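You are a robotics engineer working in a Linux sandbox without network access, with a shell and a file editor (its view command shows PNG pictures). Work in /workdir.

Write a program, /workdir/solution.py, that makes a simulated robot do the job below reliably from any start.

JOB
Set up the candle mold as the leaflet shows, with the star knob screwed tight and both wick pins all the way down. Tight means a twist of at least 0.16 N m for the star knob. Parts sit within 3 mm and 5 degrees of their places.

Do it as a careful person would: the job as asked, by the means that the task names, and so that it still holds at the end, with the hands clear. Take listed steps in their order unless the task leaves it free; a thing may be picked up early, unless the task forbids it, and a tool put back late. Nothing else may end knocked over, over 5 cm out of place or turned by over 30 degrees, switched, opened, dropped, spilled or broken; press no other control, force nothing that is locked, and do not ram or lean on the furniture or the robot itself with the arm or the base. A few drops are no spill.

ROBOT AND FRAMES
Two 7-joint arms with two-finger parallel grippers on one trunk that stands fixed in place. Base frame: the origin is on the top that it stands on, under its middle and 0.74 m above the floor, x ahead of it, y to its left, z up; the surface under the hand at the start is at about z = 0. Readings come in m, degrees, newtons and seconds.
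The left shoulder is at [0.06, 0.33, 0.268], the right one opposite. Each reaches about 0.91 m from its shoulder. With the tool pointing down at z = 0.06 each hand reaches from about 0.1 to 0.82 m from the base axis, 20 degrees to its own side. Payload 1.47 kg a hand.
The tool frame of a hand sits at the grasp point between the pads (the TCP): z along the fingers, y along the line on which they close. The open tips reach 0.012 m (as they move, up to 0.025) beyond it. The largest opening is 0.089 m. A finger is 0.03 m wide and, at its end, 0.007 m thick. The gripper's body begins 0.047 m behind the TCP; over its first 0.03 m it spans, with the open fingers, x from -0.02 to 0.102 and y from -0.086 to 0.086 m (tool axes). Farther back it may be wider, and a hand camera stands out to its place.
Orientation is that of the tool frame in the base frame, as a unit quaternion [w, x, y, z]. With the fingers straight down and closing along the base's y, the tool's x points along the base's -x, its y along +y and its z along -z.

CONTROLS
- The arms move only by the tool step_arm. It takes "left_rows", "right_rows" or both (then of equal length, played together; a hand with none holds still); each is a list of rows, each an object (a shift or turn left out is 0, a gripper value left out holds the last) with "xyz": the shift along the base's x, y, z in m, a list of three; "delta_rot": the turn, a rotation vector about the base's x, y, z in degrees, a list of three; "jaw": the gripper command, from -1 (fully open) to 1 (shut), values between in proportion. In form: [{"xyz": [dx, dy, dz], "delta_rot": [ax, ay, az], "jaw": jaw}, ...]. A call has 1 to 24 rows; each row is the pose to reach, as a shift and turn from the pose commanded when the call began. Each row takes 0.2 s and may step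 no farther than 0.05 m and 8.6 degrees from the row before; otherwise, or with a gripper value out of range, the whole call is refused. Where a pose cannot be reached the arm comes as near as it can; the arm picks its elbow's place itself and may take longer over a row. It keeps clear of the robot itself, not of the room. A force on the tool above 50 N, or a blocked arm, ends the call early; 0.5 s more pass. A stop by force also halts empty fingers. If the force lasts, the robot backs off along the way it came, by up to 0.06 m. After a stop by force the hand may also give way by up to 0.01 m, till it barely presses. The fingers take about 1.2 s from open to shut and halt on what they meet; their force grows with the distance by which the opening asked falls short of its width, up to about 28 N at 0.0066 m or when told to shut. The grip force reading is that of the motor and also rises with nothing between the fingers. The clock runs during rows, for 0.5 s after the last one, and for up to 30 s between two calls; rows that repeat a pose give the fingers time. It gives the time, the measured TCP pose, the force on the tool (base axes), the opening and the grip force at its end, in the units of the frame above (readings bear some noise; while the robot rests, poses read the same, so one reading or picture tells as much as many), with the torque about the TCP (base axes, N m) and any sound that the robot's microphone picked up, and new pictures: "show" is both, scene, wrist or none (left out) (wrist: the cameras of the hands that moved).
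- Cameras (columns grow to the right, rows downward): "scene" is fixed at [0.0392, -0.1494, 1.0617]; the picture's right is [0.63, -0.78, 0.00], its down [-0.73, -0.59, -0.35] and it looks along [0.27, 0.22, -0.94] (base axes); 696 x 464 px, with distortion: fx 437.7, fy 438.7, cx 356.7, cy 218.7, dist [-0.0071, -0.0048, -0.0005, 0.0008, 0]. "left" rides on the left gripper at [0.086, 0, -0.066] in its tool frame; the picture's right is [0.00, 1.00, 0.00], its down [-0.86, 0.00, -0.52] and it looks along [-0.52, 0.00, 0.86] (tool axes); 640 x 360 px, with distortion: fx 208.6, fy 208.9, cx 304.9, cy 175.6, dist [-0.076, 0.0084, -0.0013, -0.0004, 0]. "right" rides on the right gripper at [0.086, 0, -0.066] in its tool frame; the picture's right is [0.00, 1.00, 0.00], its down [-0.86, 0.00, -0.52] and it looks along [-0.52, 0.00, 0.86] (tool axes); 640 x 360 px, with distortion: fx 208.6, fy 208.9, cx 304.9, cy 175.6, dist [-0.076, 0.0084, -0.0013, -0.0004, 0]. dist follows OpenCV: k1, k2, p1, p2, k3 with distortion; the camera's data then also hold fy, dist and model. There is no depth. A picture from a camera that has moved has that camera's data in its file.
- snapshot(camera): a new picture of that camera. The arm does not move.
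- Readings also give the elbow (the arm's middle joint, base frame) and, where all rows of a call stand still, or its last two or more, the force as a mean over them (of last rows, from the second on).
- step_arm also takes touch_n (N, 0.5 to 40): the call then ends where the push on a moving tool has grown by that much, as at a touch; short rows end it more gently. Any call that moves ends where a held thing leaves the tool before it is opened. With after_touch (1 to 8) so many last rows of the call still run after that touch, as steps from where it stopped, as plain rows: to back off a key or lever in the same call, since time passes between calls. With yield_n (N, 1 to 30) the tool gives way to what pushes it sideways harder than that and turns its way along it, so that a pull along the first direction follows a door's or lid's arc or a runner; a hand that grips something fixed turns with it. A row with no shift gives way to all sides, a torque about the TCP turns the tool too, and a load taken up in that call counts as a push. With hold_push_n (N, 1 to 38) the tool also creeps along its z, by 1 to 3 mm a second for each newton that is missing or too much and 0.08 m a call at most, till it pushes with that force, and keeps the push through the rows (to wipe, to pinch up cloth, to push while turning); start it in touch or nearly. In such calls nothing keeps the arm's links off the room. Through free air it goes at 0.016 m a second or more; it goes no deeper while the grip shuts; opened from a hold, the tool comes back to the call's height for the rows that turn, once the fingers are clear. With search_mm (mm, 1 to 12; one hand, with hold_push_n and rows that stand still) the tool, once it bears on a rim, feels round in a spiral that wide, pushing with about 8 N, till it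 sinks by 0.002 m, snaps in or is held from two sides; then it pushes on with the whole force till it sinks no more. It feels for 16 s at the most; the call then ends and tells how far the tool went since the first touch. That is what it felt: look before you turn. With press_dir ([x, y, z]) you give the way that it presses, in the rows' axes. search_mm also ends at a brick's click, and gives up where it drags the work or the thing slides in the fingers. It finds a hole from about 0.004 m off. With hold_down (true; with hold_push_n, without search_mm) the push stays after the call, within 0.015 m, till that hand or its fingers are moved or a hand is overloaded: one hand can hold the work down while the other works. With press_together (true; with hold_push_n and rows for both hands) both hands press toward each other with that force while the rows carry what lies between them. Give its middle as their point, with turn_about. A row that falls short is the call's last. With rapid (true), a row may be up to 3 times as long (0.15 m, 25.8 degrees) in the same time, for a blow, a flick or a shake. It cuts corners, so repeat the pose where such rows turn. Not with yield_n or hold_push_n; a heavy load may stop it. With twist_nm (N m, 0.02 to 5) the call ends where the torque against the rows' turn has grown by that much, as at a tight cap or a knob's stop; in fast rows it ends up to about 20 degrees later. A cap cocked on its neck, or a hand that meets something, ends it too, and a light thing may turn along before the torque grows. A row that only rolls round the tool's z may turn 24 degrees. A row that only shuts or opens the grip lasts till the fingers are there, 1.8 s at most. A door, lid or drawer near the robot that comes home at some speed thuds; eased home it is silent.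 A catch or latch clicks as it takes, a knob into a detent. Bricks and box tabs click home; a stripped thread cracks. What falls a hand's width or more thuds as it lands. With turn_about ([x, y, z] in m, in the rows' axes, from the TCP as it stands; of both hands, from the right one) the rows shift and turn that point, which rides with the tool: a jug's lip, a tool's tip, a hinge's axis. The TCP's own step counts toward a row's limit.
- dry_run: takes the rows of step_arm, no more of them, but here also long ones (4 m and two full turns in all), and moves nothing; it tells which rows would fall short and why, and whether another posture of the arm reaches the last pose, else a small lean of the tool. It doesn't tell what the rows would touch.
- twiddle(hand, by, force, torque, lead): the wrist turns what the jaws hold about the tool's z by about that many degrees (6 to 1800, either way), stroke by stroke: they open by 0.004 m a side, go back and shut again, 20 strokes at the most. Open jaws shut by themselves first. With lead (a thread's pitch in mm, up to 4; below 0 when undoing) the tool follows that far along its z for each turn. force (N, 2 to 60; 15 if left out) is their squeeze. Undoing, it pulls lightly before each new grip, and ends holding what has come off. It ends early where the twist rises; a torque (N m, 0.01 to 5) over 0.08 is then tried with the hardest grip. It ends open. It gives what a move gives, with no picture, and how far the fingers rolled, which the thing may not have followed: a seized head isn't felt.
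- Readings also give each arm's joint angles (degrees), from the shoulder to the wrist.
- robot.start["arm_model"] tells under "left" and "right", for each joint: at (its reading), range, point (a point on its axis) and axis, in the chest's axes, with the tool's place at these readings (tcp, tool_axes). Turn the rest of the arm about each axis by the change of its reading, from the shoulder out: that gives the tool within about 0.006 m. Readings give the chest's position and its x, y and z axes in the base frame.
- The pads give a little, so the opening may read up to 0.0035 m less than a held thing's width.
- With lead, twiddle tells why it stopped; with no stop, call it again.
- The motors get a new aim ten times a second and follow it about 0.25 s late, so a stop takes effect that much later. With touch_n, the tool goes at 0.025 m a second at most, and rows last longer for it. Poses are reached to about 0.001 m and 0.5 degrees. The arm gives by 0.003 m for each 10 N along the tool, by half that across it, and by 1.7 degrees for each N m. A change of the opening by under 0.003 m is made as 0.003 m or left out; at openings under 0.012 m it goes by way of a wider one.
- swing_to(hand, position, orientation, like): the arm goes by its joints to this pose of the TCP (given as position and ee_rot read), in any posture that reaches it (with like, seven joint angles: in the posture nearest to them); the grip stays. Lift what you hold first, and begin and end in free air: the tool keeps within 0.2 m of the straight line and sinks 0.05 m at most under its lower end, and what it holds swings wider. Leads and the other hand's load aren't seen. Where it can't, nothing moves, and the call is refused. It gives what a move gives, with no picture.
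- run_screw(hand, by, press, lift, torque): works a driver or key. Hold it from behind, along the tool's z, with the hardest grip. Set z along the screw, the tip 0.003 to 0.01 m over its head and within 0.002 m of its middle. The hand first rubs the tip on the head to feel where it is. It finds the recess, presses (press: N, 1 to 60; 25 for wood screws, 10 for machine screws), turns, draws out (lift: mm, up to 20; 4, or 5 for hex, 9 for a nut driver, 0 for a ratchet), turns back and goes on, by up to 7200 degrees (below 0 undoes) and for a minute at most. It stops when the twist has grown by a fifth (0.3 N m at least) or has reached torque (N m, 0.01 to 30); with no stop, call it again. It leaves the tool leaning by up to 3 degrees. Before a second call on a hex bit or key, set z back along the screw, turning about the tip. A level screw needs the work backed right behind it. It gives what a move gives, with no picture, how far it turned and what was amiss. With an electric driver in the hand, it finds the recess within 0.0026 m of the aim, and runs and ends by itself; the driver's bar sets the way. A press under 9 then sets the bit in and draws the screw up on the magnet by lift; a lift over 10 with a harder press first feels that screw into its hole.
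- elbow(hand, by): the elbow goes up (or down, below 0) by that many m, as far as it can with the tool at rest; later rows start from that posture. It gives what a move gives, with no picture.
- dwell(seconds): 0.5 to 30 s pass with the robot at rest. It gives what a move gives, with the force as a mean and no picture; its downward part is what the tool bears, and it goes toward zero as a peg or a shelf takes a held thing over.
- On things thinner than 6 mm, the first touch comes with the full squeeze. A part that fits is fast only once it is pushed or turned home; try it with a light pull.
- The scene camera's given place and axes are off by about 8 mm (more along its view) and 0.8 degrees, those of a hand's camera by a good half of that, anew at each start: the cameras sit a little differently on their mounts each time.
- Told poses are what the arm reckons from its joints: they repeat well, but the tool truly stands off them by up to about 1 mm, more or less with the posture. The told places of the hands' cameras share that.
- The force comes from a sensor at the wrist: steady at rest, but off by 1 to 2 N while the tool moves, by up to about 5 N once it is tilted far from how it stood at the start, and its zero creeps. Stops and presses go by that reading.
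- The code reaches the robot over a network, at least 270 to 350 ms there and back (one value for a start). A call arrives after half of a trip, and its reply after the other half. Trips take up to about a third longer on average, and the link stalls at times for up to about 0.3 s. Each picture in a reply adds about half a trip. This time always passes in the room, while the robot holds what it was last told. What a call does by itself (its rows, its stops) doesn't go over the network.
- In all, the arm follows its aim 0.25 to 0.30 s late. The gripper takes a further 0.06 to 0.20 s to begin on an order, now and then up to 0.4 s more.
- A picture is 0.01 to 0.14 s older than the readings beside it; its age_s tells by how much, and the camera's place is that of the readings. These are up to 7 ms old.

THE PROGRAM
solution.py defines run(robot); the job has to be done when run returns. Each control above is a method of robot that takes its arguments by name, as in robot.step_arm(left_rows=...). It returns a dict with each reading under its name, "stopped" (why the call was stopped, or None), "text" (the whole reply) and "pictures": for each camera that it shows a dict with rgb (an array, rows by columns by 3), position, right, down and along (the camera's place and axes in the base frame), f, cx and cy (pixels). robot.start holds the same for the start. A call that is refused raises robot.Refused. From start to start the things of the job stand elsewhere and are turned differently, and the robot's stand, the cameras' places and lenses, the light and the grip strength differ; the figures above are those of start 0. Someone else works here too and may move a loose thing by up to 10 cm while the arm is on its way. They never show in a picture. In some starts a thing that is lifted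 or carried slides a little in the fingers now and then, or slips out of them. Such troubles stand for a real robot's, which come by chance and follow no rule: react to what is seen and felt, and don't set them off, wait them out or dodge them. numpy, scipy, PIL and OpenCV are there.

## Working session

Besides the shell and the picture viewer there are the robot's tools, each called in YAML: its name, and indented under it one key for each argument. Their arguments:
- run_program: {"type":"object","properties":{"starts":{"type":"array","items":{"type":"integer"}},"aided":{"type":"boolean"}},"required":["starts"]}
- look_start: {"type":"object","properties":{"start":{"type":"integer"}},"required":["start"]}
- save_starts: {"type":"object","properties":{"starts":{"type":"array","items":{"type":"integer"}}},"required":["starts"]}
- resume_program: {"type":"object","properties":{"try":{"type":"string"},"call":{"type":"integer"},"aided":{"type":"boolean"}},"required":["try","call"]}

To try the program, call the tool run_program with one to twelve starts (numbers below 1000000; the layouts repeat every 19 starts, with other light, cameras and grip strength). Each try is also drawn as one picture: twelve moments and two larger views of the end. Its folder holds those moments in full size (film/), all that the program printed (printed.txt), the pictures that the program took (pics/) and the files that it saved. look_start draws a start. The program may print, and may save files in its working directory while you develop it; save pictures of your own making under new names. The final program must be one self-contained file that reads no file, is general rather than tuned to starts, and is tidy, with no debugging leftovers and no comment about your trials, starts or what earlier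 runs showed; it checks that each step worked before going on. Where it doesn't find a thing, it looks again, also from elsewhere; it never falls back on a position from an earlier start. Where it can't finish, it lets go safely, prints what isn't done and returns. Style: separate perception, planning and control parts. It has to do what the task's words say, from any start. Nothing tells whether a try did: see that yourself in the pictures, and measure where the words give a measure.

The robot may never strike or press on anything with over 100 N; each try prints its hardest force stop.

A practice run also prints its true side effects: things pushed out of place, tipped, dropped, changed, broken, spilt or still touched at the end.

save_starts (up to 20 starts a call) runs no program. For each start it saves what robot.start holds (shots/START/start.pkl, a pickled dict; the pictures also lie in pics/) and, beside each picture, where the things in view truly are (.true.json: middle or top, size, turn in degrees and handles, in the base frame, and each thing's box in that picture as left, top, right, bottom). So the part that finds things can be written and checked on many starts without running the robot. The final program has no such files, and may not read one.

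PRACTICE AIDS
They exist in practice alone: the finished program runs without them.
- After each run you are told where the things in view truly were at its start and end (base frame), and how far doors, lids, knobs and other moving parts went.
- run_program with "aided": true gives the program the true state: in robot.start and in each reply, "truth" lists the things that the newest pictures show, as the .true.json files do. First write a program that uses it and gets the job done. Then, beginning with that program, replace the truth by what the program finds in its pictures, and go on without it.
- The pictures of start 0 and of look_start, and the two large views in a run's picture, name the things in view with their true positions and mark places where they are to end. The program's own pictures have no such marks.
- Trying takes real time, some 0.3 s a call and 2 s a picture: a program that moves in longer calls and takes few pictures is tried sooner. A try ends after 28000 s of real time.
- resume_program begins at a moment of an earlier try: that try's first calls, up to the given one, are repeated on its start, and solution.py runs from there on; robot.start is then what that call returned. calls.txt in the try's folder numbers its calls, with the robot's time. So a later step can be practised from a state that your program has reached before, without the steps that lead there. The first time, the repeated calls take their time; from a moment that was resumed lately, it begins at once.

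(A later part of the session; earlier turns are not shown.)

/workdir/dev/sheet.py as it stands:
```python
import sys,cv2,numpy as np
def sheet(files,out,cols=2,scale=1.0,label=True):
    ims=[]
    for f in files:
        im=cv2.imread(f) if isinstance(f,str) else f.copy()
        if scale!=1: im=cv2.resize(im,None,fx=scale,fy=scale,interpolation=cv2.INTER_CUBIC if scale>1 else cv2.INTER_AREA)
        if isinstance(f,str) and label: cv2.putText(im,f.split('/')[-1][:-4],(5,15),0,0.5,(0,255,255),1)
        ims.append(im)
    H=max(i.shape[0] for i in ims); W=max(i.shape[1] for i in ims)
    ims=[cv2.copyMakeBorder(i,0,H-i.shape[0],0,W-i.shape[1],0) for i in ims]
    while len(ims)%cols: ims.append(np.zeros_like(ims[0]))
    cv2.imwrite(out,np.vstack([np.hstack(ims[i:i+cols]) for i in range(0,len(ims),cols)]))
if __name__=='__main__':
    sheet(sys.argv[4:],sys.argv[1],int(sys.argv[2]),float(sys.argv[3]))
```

```bash
cd /workdir/runs; ls; awk '/>> take.*kn/{f=1} f' 011_start11/log.txt | cut -c1-230 | head -150
```

```text
002_start13
004_start0
005_start1
006_start20
006_start9
007_start10
007_start5
007_start7
008_start7
009_start19
009_start21
009_start22
009_start23
009_start27
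009_start29
009_start32
009_start35
009_start37
010_start5
010_start7
011_start1
011_start11
011_start14
011_start2
011_start3
011_start7
>> take ('kn:l10*', np.float64(1.8))
   c155 t303 swing r   -> [461.7, -417.3, 425.7] F[-0.1, 0.2, -0.2] Tz0.0 op38.4 
   c156 t305 swing r   -> [199.9, -600.1, 399.7] F[0.0, 0.2, 0.0] Tz-0.01 op38.4 
   c157 t308 swing l   -> [620.9, 98.4, 314.2] F[-0.1, -0.2, -0.3] Tz0.02 op66.9 
   c158 t310 swing l   -> [714.3, 62.7, 174.0] F[0.1, -0.3, -0.4] Tz0.03 op66.9 
>> look_at 
   c159 view47
<< look_at ('knob', ([1.1, 0.8, -0.5], 0.0, 0, -0.6), np.float64(0.77))
   c160 t313 step_ l 3x xyz=[36.3, -15.9, -90.9] delta_rot=[-0.08, -0.1, -0.1] jaw=-0.12  -> [750.4, 45.6, 85.1] F[0.1, 0.0, 0.0] Tz0.0 op49.8 
>> look_at 
   c161 view48
<< look_at ('knob', ([1.0, 0.1, -0.6], 0.0, 0, -1.0), np.float64(0.86))
   c162 t317 step_ l 6x xyz=[8.6, -1.0, -41.0] delta_rot=[-0.04, 0.13, -0.81] {'touch_n': 5} -> [759.2, 45.5, 43.3] F[-0.3, -0.1, 0.0] Tz0.01 op49.8 
   c163 t319 step_ l 1x jaw=1.0  -> [759.3, 45.5, 43.4] F[-0.2, 0.1, 0.1] Tz0.01 op31.9 
   c164 t321 step_ l 5x xyz=[-37.4, 14.2, 137.2] delta_rot=[0.44, 0.06, 0.86]  -> [720.2, 59.6, 178.2] F[0.3, -0.4, -0.9] Tz0.01 op31.9 
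   c165 view49
>> check_hold 
<< check_hold (([0.1, 0.3, -5.1], 1.0, 1, -0.3), [np.float64(0.14), np.float64(0.38), np.float64(0.34), np.float64(0.3)])
>> deliver 
>> set_down 
   c166 t324 swing l   -> [560.8, -156.6, 241.9] F[-0.1, -0.2, -0.1] Tz0.0 op31.9 
   c167 t325 swing l   -> [560.9, -155.4, 182.8] F[-0.2, -0.4, -0.4] Tz0.0 op31.9 
   c168 view50
>> check_hold 
<< check_hold (([0.2, -0.7, -1.4], 0.2, 0, -0.2), [np.float64(0.07), np.float64(0.17), np.float64(0.14), np.float64(0.12)])
   c169 t328 step_ l 4x xyz=[-0.1, -0.3, -138.1] delta_rot=[-0.09, 0.14, 0.16]  -> [560.7, -156.1, 43.5] F[-0.1, 0.1, -0.4] Tz0.0 op31.9 
   c170 t331 step_ l 14x xyz=[0.0, 0.0, -14.0] {'touch_n': 3} -> [561.1, -156.2, 34.7] F[-0.2, -0.2, 0.5] Tz0.0 op31.9 stopped in row 13 (left hand): the force on the tool changed by as much as was asked; the commanded pose now l
   c171 t333 step_ l 1x jaw=-0.12  -> [561.1, -156.2, 34.7] F[-0.2, -0.1, 0.0] Tz0.0 op50.2 
   c172 t334 step_ l 3x xyz=[1.0, 7.1, 39.3]  -> [561.5, -148.7, 73.3] F[0.2, -0.2, -0.3] Tz-0.01 op50.2 
   c173 view51
   c174 t338 step_ l 3x xyz=[0.3, 0.0, 101.7] delta_rot=[0.06, -0.07, -0.31]  -> [561.8, -148.8, 176.0] F[0.1, -0.1, 0.2] Tz-0.01 op50.2 
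>> take ('kn:r0', np.float64(0.8))
   c175 t341 swing l   -> [408.2, 549.2, 426.0] F[0.0, -0.3, -0.1] Tz0.0 op50.2 
   c176 t343 swing l   -> [199.7, 599.2, 399.6] F[0.0, 0.0, 0.2] Tz0.0 op50.2 
   c177 t346 swing r   -> [559.7, -161.6, 175.7] F[-0.1, 0.0, 0.1] Tz-0.01 op38.4 
>> look_at 
   c178 view52
<< look_at ('knob', ([-1.3, 0.5, -2.6], 0.2, 0, 0.3), np.float64(0.72))
   c179 t350 step_ r 3x xyz=[0.6, 1.3, -102.3] delta_rot=[0.13, 0.13, 0.16] jaw=-0.12  -> [561.3, -158.9, 72.7] F[-0.1, 0.1, 0.2] Tz0.0 op50.5 
>> look_at 
   c180 view53
<< look_at ('knob', ([-1.5, 0.3, -2.4], 0.2, 0, 0.4), np.float64(0.46))
   c181 t355 step_ r 6x xyz=[-2.8, -0.7, -39.1] delta_rot=[-0.27, 0.02, 0.65] {'touch_n': 5} -> [558.4, -159.6, 34.0] F[-0.1, 0.0, 0.3] Tz0.0 op50.5 
   c182 t356 step_ r 1x jaw=1.0  -> [558.4, -159.6, 34.3] F[-0.1, 0.0, 0.7] Tz0.0 op31.9 
   c183 t359 step_ r 5x xyz=[0.1, -0.0, 146.4] delta_rot=[0.28, -0.16, -0.82]  -> [558.1, -159.6, 179.7] F[-0.1, 0.0, 0.1] Tz-0.01 op31.9 
   c184 view54
>> check_hold 
<< check_hold (([-2.1, 1.1, -2.0], 0.3, 1, 0.4), [np.float64(0.19), np.float64(0.2), np.float64(0.18), np.float64(0.13)])
>> deliver 
   c185 t362 swing r   -> [480.5, -47.9, 187.5] F[-0.1, 0.0, 0.0] Tz-0.01 op31.9 
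>> look_at 
   c186 view55
>> check_hold 
<< check_hold (([-1.4, -0.3, -2.2], 0.2, 0, 0.4), [np.float64(0.17), np.float64(0.13), np.float64(0.12), np.float64(0.15)])
<< look_at ('base', ([-0.3, -0.0, -0.1], 0.1, 0, 0.3), np.float64(0.75))
   c187 t363 step_ r 1x xyz=[1.2, -0.8, -17.3] delta_rot=[0.01, -0.07, -0.06]  -> [482.4, -48.3, 170.8] F[-0.2, 0.2, 0.2] Tz0.0 op31.9 
>> insert 
>> look_at 
   c188 view56
>> check_hold 
<< check_hold (([-1.5, -0.7, -1.9], 0.2, 0, 0.3), [np.float64(0.16), np.float64(0.17), np.float64(0.17), np.float64(0.17)])
<< look_at ('base', ([0.2, -0.4, 0.0], 0.2, 0, 0.5), np.float64(0.72))
   c189 t365 step_ r 1x xyz=[-0.2, -0.8, -7.5] delta_rot=[0.03, -0.04, 0.21]  -> [481.6, -49.5, 162.6] F[0.0, 0.0, 0.0] Tz0.01 op31.9 
   c190 t366 step_ r 1x xyz=[0.6, 0.5, 0.0]  -> [481.9, -48.4, 162.9] F[0.1, 0.1, 0.1] Tz0.0 op31.9 
   c191 t367 step_ r 1x xyz=[0.3, -0.7, 0.0]  -> [482.6, -50.1, 162.5] F[0.1, 0.2, 0.0] Tz-0.01 op31.9 
>> lower 
   c192 t370 step_ r 9x xyz=[0.0, 0.0, -8.0] {'touch_n': 3} -> [483.0, -49.6, 158.2] F[-0.1, 0.3, 1.0] Tz0.0 op31.9 stopped in row 9 (right hand): the force on the tool changed by as much as was asked; the commanded pose now l
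   c193 t371 step_ r 3x  {'hold_push_n': 5} -> [483.1, -49.5, 158.2] F[-1.4, -0.7, 4.5] Tz0.0 op31.9 
<< lower -2.1
>> thread_takes 
   c194 t374 step_ r 13x delta_rot=[-0.23, -0.64, -151.7] {'hold_push_n': 4, 'twist_nm': 0.12} -> [482.4, -48.6, 157.5] F[1.1, 2.3, 2.2] Tz0.03 op31.9 
   c195 t376 step_ r 1x xyz=[0.0, 0.0, 0.8]  -> [482.4, -48.6, 157.5] F[2.2, 3.1, 0.3] Tz0.0 op31.9 
   c196 t377 step_ r 1x xyz=[0.0, 0.0, 0.8]  -> [482.4, -48.6, 157.5] F[2.0, 3.1, 0.3] Tz0.01 op31.9 
   c197 t378 step_ r 1x xyz=[0.0, 0.0, 0.8]  -> [482.4, -48.8, 157.6] F[2.8, 3.4, -1.6] Tz0.0 op31.9 
   c198 t379 step_ r 1x xyz=[0.0, 0.0, 0.8]  -> [482.5, -49.3, 157.7] F[3.7, 3.8, -3.1] Tz0.01 op31.9 
<< thread_takes True
>> tighten 
   c199 t443 twidd r  {'by': 1800, 'lead': 1.25, 'torque': 0.22} -> [481.5, -49.6, 154.1] F[-0.1, 0.1, 0.2] Tz-0.01 op47.9 
   c200 t508 twidd r  {'by': 1800, 'lead': 1.25, 'torque': 0.22} -> [481.4, -49.9, 151.0] F[0.1, 0.0, 0.3] Tz-0.01 op47.9 
   c201 t534 twidd r  {'by': 1800, 'lead': 1.25, 'torque': 0.22} -> [481.8, -49.6, 150.5] F[-0.1, 0.0, 0.0] Tz-0.01 op47.9 the twist at the wrist rose to the torque asked for
   c202 t535 step_ r 1x jaw=1.0  -> [481.8, -49.6, 150.5] F[-0.7, -0.5, 0.8] Tz-0.02 op31.9 
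   c203 t537 step_ r 24x delta_rot=[-0.09, 0.1, -24.0] {'hold_push_n': 8, 'twist_nm': 0.22} -> [481.8, -49.6, 150.5] F[0.5, -0.2, 0.2] Tz-0.16 op31.9 stopped in row 3 (right hand): the torque grew by the amount asked; the commande
   c204 t538 step_ r 1x jaw=-0.12  -> [481.7, -49.7, 150.3] F[0.0, 0.2, 0.0] Tz-0.01 op50.2 
   c205 t540 step_ r 1x jaw=1.0  -> [481.7, -49.7, 150.4] F[1.0, 0.6, 0.0] Tz-0.13 op31.9 
   c206 t541 step_ r 24x delta_rot=[-0.14, 0.11, -24.0] {'hold_push_n': 8, 'twist_nm': 0.22} -> [481.7, -49.7, 150.4] F[-0.9, -0.5, 1.4] Tz0.11 op31.9 stopped in row 2 (right hand): the torque grew by the amount asked; the command
   c207 t543 step_ r 1x jaw=-0.12  -> [481.7, -49.7, 150.4] F[0.1, -0.1, -0.1] Tz-0.01 op50.2 
   c208 t544 step_ r 1x jaw=1.0  -> [481.7, -49.7, 150.4] F[-0.3, -0.3, 0.4] Tz0.01 op31.9 
   c209 t546 step_ r 24x delta_rot=[-0.14, 0.06, -24.0] {'hold_push_n': 8, 'twist_nm': 0.22} -> [481.7, -49.7, 150.4] F[-1.1, -0.6, 0.8] Tz-0.07 op31.9 stopped in row 3 (right hand): the torque grew by the amount asked; the comman
   c210 t547 step_ r 1x jaw=-0.12  -> [481.7, -49.7, 150.4] F[0.2, 0.1, 0.0] Tz-0.01 op50.2 
<< tighten False
   c211 t548 step_ r 1x jaw=-0.12  -> [481.7, -49.7, 150.4] F[0.2, 0.0, 0.0] Tz-0.01 op50.2 
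   c212 t550 step_ r 3x xyz=[0.2, -0.1, 40.0]  -> [482.4, -49.7, 190.6] F[0.1, 0.1, -0.1] Tz-0.01 op50.2 
   c213 view57
report knob 0.47 [0.1, 0.0, -0.1] 0.2
   c214 t552 step_ r 3x xyz=[-2.0, 2.0, 20.5] delta_rot=[-0.37, -0.28, 22.38]  -> [479.7, -48.1, 211.2] F[0.1, 0.0, 0.2] Tz-0.01 op50.2 
>> take ('pi:r0', np.float64(1.1))
   c215 t557 swing r   -> [317.6, -26.1, 188.6] F[0.2, 0.0, 0.2] Tz0.0 op50.2 
>> look_at 
   c216 view58
<< look_at ('pin', ([-0.9, -0.4, -0.4], 0.6, 1, 0.0), np.float64(0.84))
   c217 t560 step_ r 1x xyz=[0.2, -0.3, -14.1] delta_rot=[0.09, 0.16, -0.08] jaw=0.28  -> [317.8, -27.2, 175.2] F[0.0, -0.1, 0.1] Tz-0.01 op31.9 
>> look_at 
   c218 view59
<< look_at ('pin', ([-0.8, -0.9, -0.6], 0.6, 1, -0.7), np.float64(0.82))
   c219 t564 step_ r 7x xyz=[-0.0, -0.1, -40.8] delta_rot=[-0.25, -0.3, 0.04] {'touch_n': 5} -> [317.9, -26.9, 133.8] F[0.2, 0.1, 0.0] Tz-0.01 op31.9 
   c220 t566 step_ r 1x jaw=1.0  -> [317.9, -26.8, 134.0] F[0.2, 0.1, 0.1] Tz0.0 op13.7 
   c221 t568 step_ r 5x xyz=[-0.1, -0.5, 134.8] delta_rot=[-0.02, 0.2, -0.08]  -> [317.7, -27.6, 269.2] F[0.0, 0.2, -0.2] Tz0.0 op13.7 
   c222 view60
>> check_hold 
<< check_hold (([-1.5, -1.0, -0.2], 0.7, 1, 24.8), [np.float64(0.57), np.float64(0.53), np.float64(0.47), np.float64(0.31)])
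>> deliver 
   c223 t570 swing r   -> [372.8, -62.2, 425.6] F[0.2, 0.1, -0.2] Tz-0.01 op13.7 
   c224 t573 swing r   -> [525.9, -48.2, 269.4] F[0.1, -0.1, -0.1] Tz0.0 op13.7 
>> look_at 
   c225 view61
>> check_hold 
<< check_hold (([-1.2, 0.4, -0.1], 0.4, 0, 25.1), [np.float64(0.64), np.float64(0.59), np.float64(0.52), np.float64(0.45)])
<< look_at ('base', ([-0.7, 0.7, -0.0], 0.1, 0, 0.2), np.float64(0.65))
   c226 t575 step_ r 1x xyz=[0.1, -0.1, -19.2] delta_rot=[-0.13, -0.27, 0.09]  -> [527.1, -48.5, 249.7] F[0.2, 0.3, -0.1] Tz0.0 op13.7 
>> insert 
>> look_at 
   c227 view62
>> check_hold 
<< check_hold (([-0.5, 0.0, -0.8], 0.2, 1, 24.5), [np.float64(0.61), np.float64(0.57), np.float64(0.49), np.float64(0.43)])
<< look_at ('base', ([-0.7, 0.5, -0.0], 0.1, 0, 0.1), np.float64(0.65))
   c228 t577 step_ r 1x xyz=[-0.9, -0.0, -6.4] delta_rot=[-0.09, 0.22, -0.45]  -> [526.1, -48.9, 243.3] F[0.2, 0.2, -0.1] Tz0.01 op13.7 
   c229 t578 step_ r 1x xyz=[-0.6, -0.1, -0.0]  -> [526.2, -49.0, 242.8] F[0.1, 0.0, -0.2] Tz-0.01 op13.7 
   c230 t579 step_ r 1x xyz=[-0.7, 0.3, 0.0]  -> [525.2, -48.4, 242.8] F[0.3, 0.2, -0.1] Tz0.0 op13.7 
>> lower 
   c231 t582 step_ r 9x xyz=[0.0, 0.0, -8.0] {'touch_n': 3} -> [524.9, -48.7, 235.2] F[0.5, 0.2, 0.1] Tz-0.01 op13.7 
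   c232 t586 step_ r 21x xyz=[0.0, 0.0, -82.9] {'touch_n': 3} -> [524.9, -48.6, 162.9] F[0.1, -0.2, -0.4] Tz-0.01 op13.7 stopped in row 20 (right hand): the force on the tool changed by as much as was asked; the commanded pose now
   c233 t588 step_ r 3x  {'hold_push_n': 5} -> [525.5, -48.9, 156.1] F[0.3, 0.1, 0.1] Tz0.0 op13.7 
   c234 t591 step_ r 14x xyz=[0.0, 0.0, -13.8] {'touch_n': 3} -> [525.6, -48.7, 149.9] F[1.6, -0.2, -0.1] Tz0.01 op13.7 stopped in row 10 (right hand): the force on the tool changed by as much as was asked; the commanded pose now 
   c235 t592 step_ r 3x  {'hold_push_n': 5} -> [525.7, -48.7, 149.6] F[0.2, -2.0, 5.8] Tz0.0 op13.7 
<< lower 5.3
   c236 t595 step_ r 10x xyz=[0.5, 0.2, 96.7] delta_rot=[-0.2, -0.01, 0.24]  -> [525.4, -48.7, 242.0] F[0.4, -0.1, -0.5] Tz-0.01 op13.7 
>> look_at 
   c237 view63
>> check_hold 
<< check_hold (([-1.6, -0.5, -1.5], 0.1, 1, 25.0), [np.float64(0.51), np.float64(0.52), np.float64(0.46), np.float64(0.4)])
<< look_at ('base', ([-0.2, 0.1, -0.0], 0.1, 0, 0.0), np.float64(0.66))
   c238 t597 step_ r 1x xyz=[2.4, 0.1, 2.2] delta_rot=[0.04, -0.1, 0.07]  -> [527.7, -48.4, 244.5] F[0.2, 0.0, -0.3] Tz-0.01 op13.7 
>> lower 
   c239 t600 step_ r 9x xyz=[0.0, 0.0, -8.0] {'touch_n': 3} -> [527.4, -47.9, 239.3] F[0.1, 0.1, -0.1] Tz0.0 op13.7 stopped in row 9 (right hand): the force on the tool changed by as much as was asked; the commanded pose now l
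   c240 t601 step_ r 3x  {'hold_push_n': 5} -> [527.7, -47.8, 232.5] F[0.1, 0.1, 0.0] Tz-0.01 op13.7 
   c241 t604 step_ r 9x xyz=[0.0, 0.0, -8.0] {'touch_n': 3} -> [527.5, -47.9, 224.3] F[0.0, 0.1, -0.1] Tz-0.01 op13.7 
   c242 t608 step_ r 18x xyz=[0.0, 0.0, -71.1] {'touch_n': 3} -> [527.1, -48.6, 153.5] F[0.0, 0.0, 0.0] Tz0.01 op13.7 
   c243 t610 step_ r 11x xyz=[0.0, 0.0, -10.3] {'touch_n': 3} -> [527.1, -48.5, 150.5] F[-0.4, -0.3, -0.3] Tz-0.01 op13.7 stopped in row 5 (right hand): the force on the tool changed by as much as was asked; the commanded pose now
   c244 t611 step_ r 3x  {'hold_push_n': 5} -> [527.3, -48.5, 147.3] F[-4.0, -2.9, 4.7] Tz-0.01 op13.7 
   c245 t613 step_ r 9x xyz=[0.0, 0.0, -8.0] {'touch_n': 3} -> [527.3, -48.6, 147.1] F[-0.3, -0.1, 0.3] Tz-0.01 op13.7 stopped in row 3 (right hand): the force on the tool changed by as much as was asked; the commanded pose now l
```

```bash
cd /workdir/dev; cat mock1.py; cat data.py; cat truthlib.py
```

```text
"""Offline closed-loop mock: kinematics, crude contacts, flat renderer. usage: mock1.py start[:trouble] ..."""
import sys,pickle,json,time,glob,cv2,numpy as np
sys.path.insert(0,'/workdir/dev')
from data import S
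from scipy.spatial.transform import Rotation
TILT={(8,'seal'):178,(10,'seal'):-2,(13,'knob'):-10,(16,'seal'):87,(18,'knob'):23}
def all_truth(st):
    d={}
    for k in (st%19,st%19+19):
      for f in glob.glob(f'/workdir/shots/{k}/pics/*.true.json'):
        for x in json.load(open(f))['things']: d[(x['name'],tuple(np.round(x['centre'],2)))]=x
    return list(d.values())
PAINT=dict(metal=(150,150,150),red=(190,40,35),yellow=(235,200,70),slate=(55,57,65),blue=(40,110,210),pale=(225,225,222)); PAINT['not mat']=(165,140,115)
class Mock:
    class Refused(Exception): pass
    def __init__(s,st,trouble='',seed=0):
        s.rng=np.random.default_rng(st+1000*seed); s.trouble=trouble
        s.start=pickle.load(open(f'/workdir/shots/{st}/start.pkl','rb')); s.things=[]
        for t in S.things_from_truth(all_truth(st)):
            if any(u.kind==t.kind and np.linalg.norm(u.middle-t.middle)<0.02 for u in s.things): continue
            if t.kind in('seal','knob') and t.tilt>3:
                h=TILT.get((st%19,t.kind))
                if h is None:
                    b=min([u for u in S.things_from_truth(all_truth(st)) if u.kind=='board'],key=lambda u:np.linalg.norm(u.middle-t.centre)); d=t.centre-b.middle; h=np.degrees(np.arctan2(d[1],d[0])); h=90*round(h/90)
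                t.pose=S.shift(*t.centre)@S.spin('z',h)@S.spin('y',t.raw['tilt'])@S.spin('z',30)@S.shift(z=-t.height/2)
            s.things.append(t)
        s.base=[t for t in s.things if t.kind=='base'][0]; s.base.pose=S.moved(s.base.pose,(0,0,-s.base.pose[2,3]))
        s.table=(-0.1,0.65,-0.5,0.7) if s.base.pose[0,3]<0.35 else (-0.1,1.05,-0.39,0.38)
        s.arms={h:S.Arm(h,s.start) for h in S.SIDES}; s.q={h:np.array(s.start[h+'_joint angles']) for h in S.SIDES}; s.op={h:0.0889 for h in S.SIDES}
        s.mount={h:S.Mount(np.array([0.086,0,-0.066]),S.nudged(np.eye(4),s.rng.normal(size=6)*np.r_[[0.004]*3,[0.007]*3],np.zeros(3))) for h in S.SIDES}
        s.held={}; s.t=0; s.force=0; s.twist=0; s.knob=None; s.seated=[]; s.pics=0; s.carried=0; s.log=[]; s.side='left'
        s.start.update(s.out()); s.start['pictures']={h:s.picture(h,False) for h in S.SIDES}
    def tool(s,h): return s.arms[h].tool(s.q[h])
    def out(s,stopped=None):
        o=dict(stopped=stopped,time_s=round(s.t,1),text='')
        for h in S.SIDES:
            T=s.tool(h); x,y,z,w=Rotation.from_matrix(T[:3,:3]).as_quat()
            o.update({h+'_position':T[:3,3].round(4).tolist(),h+'_ee_rot':[w,x,y,z],h+'_joint angles':s.q[h].round(1).tolist(),h+'_opening':s.op[h],h+'_contact_force':[0,0,s.force],h+'_ft_torque':[0,0,s.twist]})
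        return o
    def picture(s,h,draw=True):
        T=s.tool(h); R=T[:3,:3]@np.array([[0,1,0],[-0.8572,0,-0.515],[-0.515,0,0.8572]]).T
        p=dict(position=S.carry(T,[0.086,0,-0.066]),right=R[:,0],down=R[:,1],along=R[:,2],f=208.6,fy=208.6,cx=305.,cy=176.,dist=[0]*5,rgb=np.zeros((360,640,3),np.uint8))
        if not draw: return p
        V=S.View(p,s.mount[h],T,s.op[h]); im=np.zeros((1080,1920,3),np.uint8); im[:]=(140,105,75); C=S.invert(V.camera); eye=V.camera[:3,3]
        def fill(P,col):
            L=S.carry(C,P)
            if L[:,2].max()<0.02: return
            if L[:,2].min()<0.02:
                a=L[L[:,2]>=0.02][:,None]; b=L[L[:,2]<0.02][None]; L=np.vstack([a[:,0],(a+(b-a)*((a[...,2:]-0.02)/(a[...,2:]-b[...,2:]))).reshape(-1,3)])
            u=((L[:,:2]/L[:,2:]*208.6+(305,176))+0.5)*3-0.5
            cv2.fillConvexPoly(im,np.int32(np.round(cv2.convexHull(np.float32(u))*16)),col,8,4)
        fill(S.lattice(s.table[:2],s.table[2:],(0,)),(70,113,108)); items=[]
        for t in s.things:
            if t.kind in('board','base'):
                if t.kind=='board': fill(t.points(),PAINT['not mat']); continue
                fill(S.carry(t.pose,S.slab(0.17,0.076,0.01,0,0.012)),(120,120,120)); fill(S.carry(t.pose,S.RIMS['base'][0][0]),(225,225,228))
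                for r in S.RIMS['base'][1:]: fill(S.carry(t.pose,r[0]),(175,175,178))
            for i,(paint,l) in enumerate(S.LUMPS[t.kind]):
                P=S.carry(t.pose,l); lv=1 if t.kind=='seal' and t in s.seated else 0
                items.append((np.linalg.norm(P.mean(0)-eye)+lv-0.2*(t.kind in('yoke','knob','pin') and P[:,2].mean()>0.1)-0.1*(t.kind in('knob','pin') and P[:,2].mean()>0.118),P,PAINT[paint],t if i==len(S.LUMPS[t.kind])-1 or t.kind=='yoke' else None))
        for so in V.hand: items.append((np.linalg.norm(so.pose[:3,3]-eye)-0.3,so.surface(),(35,35,35),None))
        for _,P,col,t in sorted(items,key=lambda x:-x[0]):
            fill(P,col)
            if t and t.kind!='base':
                for rim,face,side in S.RIMS.get(t.kind,[]):
                    R_=S.carry(t.pose,rim)
                    if face*t.pose[:3,2]@(eye-R_.mean(0))>0: fill(R_,(240,240,240) if side>0 else (25,22,22))
        im=cv2.GaussianBlur(cv2.resize(im,(640,360),interpolation=cv2.INTER_AREA),(0,0),0.6)
        p['rgb']=np.uint8(np.clip(im+s.rng.normal(size=im.shape)*2,0,255)); s.pics+=1; s.last=p['rgb']
        return p
    def snapshot(s,camera): s.t+=0.5; return dict(pictures={camera:s.picture(camera)},stopped=None)
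    def sync(s):
        for h,(t,pl) in s.held.items():
            if t is not s.knob: t.pose=s.tool(h)@pl
    def check(s,h,path,what):
        held=s.held.get(h); T=s.arms[h].tool(path)
        near=[t for t in s.things if not(held and t is held[0])]
        sp=S.Space(s.arms[h],[x for t in near for x in t.solids()],s.arms[S.OTHER[h]],s.q[S.OTHER[h]]); sp.other_radii=sp.other_radii-0.06
        g=min(sp.hand_gaps(T,s.op[h]).min()+0.002,sp.link_gaps(path).min()+0.01)
        if held and what=='swing': g=min(g,sp.load_gaps(T,S.Thing(held[0].kind,held[1])).min()+0.003)
        if g<-0.0025: print(f'   !! collision {what} {h} {g*1000:.1f} mm at t={s.t:.0f}')
    def events(s,h,goal):
        kind,_,what=s.trouble.partition('.')
        if h in s.held and s.held[h][0].kind==kind and what.startswith('drop'):
            t,_=s.held.pop(h); s.op[h]=0; s.trouble=''; att=what[4:] or '0'
            R=S.spin('z',s.rng.uniform(0,360))@(S.spin('x',float(att)) if kind=='yoke' else S.spin('y',float(att))@S.spin('z',30))
            for _ in range(200):
                p=t.middle*(1,1,0)+s.rng.normal(size=3)*(0.08,0.08,0); u=S.Thing(kind,R); u.pose=S.moved(R,p-u.middle*(1,1,0)-(0,0,u.points()[:,2].min()))
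                if all(x.distance(u.points()).min()>0.005 for o in s.things if o is not t for x in o.solids()) and s.table[2]+0.08<p[1]<s.table[3]-0.08 and 0.2<p[0]<s.table[1]-0.08: break
            t.pose=u.pose; print('   [dropped at',p.round(2),']'); return 'the thing left the hand'
        if h in s.held and s.held[h][0].kind==kind and what=='slide':
            t,pl=s.held[h]; s.held[h]=(t,S.invert(s.tool(h))@S.moved(t.pose,(0,0,-0.004))); s.trouble=''; print('   [slid]')
        if what=='move':
            for t in s.things:
                if t.kind==kind and t not in s.seated and np.linalg.norm((t.middle-goal)[:2])<0.06 and goal[2]<0.3 and (kind!='base' or h in s.held):
                    for _ in range(200):
                        a=s.rng.uniform(0,6.3); d=s.rng.uniform(0.03,0.1); N=S.nudged(np.eye(4),np.array([d*np.cos(a),d*np.sin(a),0,0,0,s.rng.normal()*0.3]),t.middle*(1,1,0)); u=S.Thing(kind,N@t.pose)
                        if kind!='base': u.pose[2,3]-=u.points()[:,2].min()
                        P=np.vstack([x.surface() for x in u.solids()])
                        if all(x.distance(P).min()>0.005 for o in s.things if o is not t and o not in s.seated for x in o.solids()) and u.middle[0]>0.17:
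                            t.pose=u.pose
                            for o in s.seated if kind=='base' else (): o.pose=N@o.pose
                            print('   [moved by %.0f mm]'%(d*1000)); break
                    s.trouble=''; break
    def swing_to(s,hand,position,orientation,like):
        path=np.linspace(s.q[hand],like,20); s.check(hand,path,'swing'); s.t+=1.5+np.abs(path[0]-path[-1]).max()/60
        s.q[hand]=np.array(like); s.sync(); st=s.events(hand,np.array(position)); s.sync(); return s.out(st)
    def floor(s,t):
        """lowest height for the held thing's lowest point"""
        P=t.points(); low=P[P[:,2]<P[:,2].min()+0.001].mean(0); end=t.pose[:3,3] if t.tilt<90 else S.carry(t.pose,[0,0,S.TUBE_LENGTH]); loc=S.carry(S.invert(s.base.pose),end)
        if abs(loc[0])<0.085 and abs(loc[1])<0.038:
            e=np.hypot(abs(loc[0])-(0 if t.kind in('yoke','knob') else 0.045),loc[1]); s.err=e; ok=e<{'tube':0.002,'seal':0.002}.get(t.kind,0.0013)
            return S.SEAT_HEIGHT[t.kind]+(0 if ok and t.kind!='knob' else S.ENTRY_DEPTH[t.kind]),ok
        return 0.0,False
    def goto(s,h,poses):
        path=s.arms[h].follow(s.q[h],poses)
        if path is None:
            lo,hi=s.arms[h].low.copy(),s.arms[h].high.copy(); s.arms[h].low=lo-5; s.arms[h].high=hi+5; path=s.arms[h].follow(s.q[h],poses); s.arms[h].low,s.arms[h].high=lo,hi
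        if path is None: print('   !! fell short',h,s.t); return
        s.check(h,path,'move'); s.q[h]=path[-1]; s.sync()
    def step_arm(s,**k):
        st=None; s.force=0; s.twist=0
        for h in S.SIDES:
            rows=k.get(h+'_rows')
            if rows is None: continue
            assert 1<=len(rows)<=24,len(rows)
            X=np.array([[0]*6]+[list(r.get('xyz',[0,0,0]))+list(r.get('delta_rot',[0,0,0])) for r in rows],float); d=np.diff(X,axis=0); T=s.tool(h)
            assert np.linalg.norm(d[:,:3],axis=1).max()<=0.05 and (np.linalg.norm(d[:,3:],axis=1).max()<=8.6 or np.abs(np.cross(d[:,3:],T[:3,2])).max()<0.01 and np.abs(d[:,3:]).max()<=24)
            s.t+=0.9+0.2*len(rows)
            ps=[S.frame(Rotation.from_rotvec(x[3:],degrees=True).as_matrix()@T[:3,:3],T[:3,3]+x[:3]) for x in X[1:]]
            held=s.held.get(h)
            if 'hold_push_n' in k and not X[:,3:].any(): ps=[S.moved(T,(0,0,-0.01))]
            if held and held[0] is s.knob:
                if X[-1,2]>0 and not X[-1,3:].any(): s.force=-3; continue
                if s.tight and 'twist_nm' in k: s.twist=0.23; st='twist'; continue
            elif held and ps[-1][2,3]<T[2,3]:
                u=S.Thing(held[0].kind,ps[-1]@held[1]); f,ok=s.floor(u); over=f-u.points()[:,2].min()
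                if over>0:
                    if 'touch_n' not in k and 'hold_push_n' not in k: print('   !! rammed',over)
                    ps=[S.moved(ps[-1],(0,0,over))]; st='touch'; s.log.append(f'{held[0].kind[:2]}{s.err*1000:.1f}') if f>0 and 'touch_n' in k else 0
            if held and held[0].kind=='knob' and s.knob is None and 'hold_push_n' in k and X[-1,3:].any() and s.floor(held[0])[1]: s.knob=held[0]; s.tight=False
            if 'jaw' in rows[-1]:
                s.t+=1; want=(1-rows[-1]['jaw'])/2*0.0889
                if want>s.op[h]:
                    s.op[h]=want
                    if held:
                        t=s.held.pop(h)[0]; f,ok=s.floor(t); t.pose=S.moved(t.pose,(0,0,(f-t.points()[:,2].min()) if t is not s.knob else 0))
                        if ok and t not in s.seated:
                            loc=S.invert(s.base.pose)@t.pose; t.pose=s.base.pose@S.nearest_twin(t.kind,S.seat_of(t.kind,0 if t.kind in('yoke','knob') else np.sign(loc[0,3])),loc,t.kind=='knob'); s.seated.append(t)
                        elif not ok and t.tilt<(60 if t.kind=='seal' else 25): t.pose=S.shift(*t.pose[:2,3],f)@S.spin('z',S.heading(t.pose))
                        elif not ok: print('   [left tilted %.0f]'%t.tilt)
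                elif not held:
                    old=s.op[h]; s.op[h]=want; best=None
                    for t in s.things if want==0 else ():
                        if t.kind in S.SEAT_HEIGHT:
                            P=S.lattice(np.linspace(-0.015,0.015,7),np.arange(-old/2,old/2,0.0005),(0.006,0.012,0.018)); ins=np.min([x.distance(S.carry(T,P)) for x in t.solids()],0)<0
                            if ins.any(): best=(t,P[ins,1].min(),P[ins,1].max())
                    if best:
                        t,a,b=best; s.op[h]=b-a if t.kind!='knob' else 0.032; s.held[h]=(t,S.shift(y=-(a+b)/2)@S.invert(T)@t.pose); s.sync()
                        if t in s.seated and t is not s.knob: s.seated.remove(t)
            s.goto(h,ps)
        return s.out(st)
    def twiddle(s,hand,by,lead,torque):
        s.t+=110; assert s.knob; T=s.tool(hand); s.held.pop(hand,None); s.op[hand]=0.048; d=s.knob.pose[2,3]-S.SEAT_HEIGHT['knob']
        s.knob.pose=s.base.pose@S.seat_of('knob',0)@S.spin('z',S.heading(T)-S.heading(s.base.pose)); s.goto(hand,[S.moved(T,(0,0,-d))]); s.tight=True
        return s.out('the twist at the wrist rose to the torque asked for')
if __name__=='__main__':
    for a in sys.argv[1:]:
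        st,_,tr=a.partition(':'); m=Mock(int(st),tr); t0=time.time(); print('==',a,flush=True); J=S.Job(m); plans=[]
        take=J.take
        def logged(t): plans.append(f'{t.part.kind[:2]}:{t.take.side[0]}{t.grasp.pitch}({t.cost:.0f})'+'*'*(not t.goal.on_mold)); take(t)
        J.take=logged; J.assemble(); J.finish()
        print('  ',' '.join(plans),'|',' '.join(m.log),f'| seated {len(m.seated)} sim {m.t:.0f} pics {m.pics} cpu {time.time()-t0:.0f}',flush=True); cv2.imwrite('/tmp/last.png',m.last[:,:,::-1])
import pickle,glob,sys,json,numpy as np,cv2
sys.path.insert(0,'/workdir/dev')
from sheet import sheet
np.set_printoptions(precision=4,suppress=True,linewidth=200)
def load(run):
    fs=sorted(glob.glob(f'/workdir/runs/{run}/view*.pkl'))
    return [pickle.load(open(f,'rb')) for f in fs] if fs else pickle.load(open(f'/workdir/runs/{run}/log.pkl','rb'))
def tile(ims,cols,out):
    ims=list(ims)
    while len(ims)%cols: ims.append(np.zeros_like(ims[0]))
    cv2.imwrite(out,np.vstack([np.hstack(ims[i:i+cols]) for i in range(0,len(ims),cols)])[:,:,::-1])
RUNS=sorted(r.split('/')[-1] for r in glob.glob('/workdir/runs/009*'))
import subprocess,importlib.util
def lib():
    src=''.join(open(f).read() for f in sorted(glob.glob('/workdir/dev/src/[0-5]*.py')))+open('/workdir/dev/truthlib.py').read()
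    import os,types; m=types.ModuleType('devlib'); f='/tmp/devlib%d.py'%os.getpid(); open(f,'w').write(src); sys.modules['devlib']=m; exec(compile(src,f,'exec'),m.__dict__); return m
S=lib()
def tool_of(v,side=None):
    side=side or v['side']; w,x,y,z=v['state'][side+'_ee_rot']; return S.frame(S.Rotation.from_quat([x,y,z,w]).as_matrix(),v['state'][side+'_position'])
def new_mounts(): return {h:S.Mount(np.array([0.086,0,-0.066])) for h in S.SIDES}
def view_of(v,mounts): return S.View(v['pic'],mounts[v['side']],tool_of(v),v['state'][v['side']+'_opening'])
def draw(view,things,reach=3,zoom=1,box=None,others=()):
    im=view.rgb; x0=y0=0
    if box is not None:
        c=view.pixels(box[0][None])[0]; x0=int(np.clip(c[0]-box[1],0,640-2*box[1])); y0=int(np.clip(c[1]-box[2],0,360-2*box[2])); im=im[y0:y0+2*box[2],x0:x0+2*box[1]]
    im=cv2.resize(im,None,fx=zoom,fy=zoom,interpolation=cv2.INTER_CUBIC)
    mem=[(t,k,p,[s.at(p) for s in S.SOLIDS[k]]) for t in list(things)+[o for o in others if o not in things] for k,p in t.members()]
    for t,k,p,own in mem:
        if k=='holder' or t not in things: continue
        P,sl,off,sure=S.find_edges(view,k,p,[s for m in mem if m[3] is not own for s in m[3]],reach)
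        if len(P):
            for u,o,s in zip((view.pixels(P)-(x0,y0)+0.5)*zoom-0.5,off,sure):
                good=s*np.exp(-o*o/2); cv2.circle(im,tuple(np.round(u).astype(int).tolist()),int(zoom>2),(0,255,0) if good>0.4 else (255,0,255),-1)
    return im

def things_from_truth(truth):
    out=[]
    for t in truth:
        kind=t['name'].split()[-1]; c=np.array(t['centre']); R=spin('z',t['yaw'])
        if kind=='leaflet': T=shift(c[0],c[1])@R@shift(y=-0.0965)
        elif kind=='board': T=shift(c[0],c[1])@R
        else: T=shift(*c)@R@spin('x',t['tilt'] if t['tilt']>3 else 0)@shift(z=-t['size'][2]/2)
        out.append(Thing(kind,T)); out[-1].centre=c; out[-1].height=t['size'][2]; out[-1].raw={k:t[k] for k in('centre','yaw','tilt')}
        if kind=='pin' and abs(c[2]-0.07)<0.003: out.append(Thing('holder',shift(c[0],c[1])))
    return out
```

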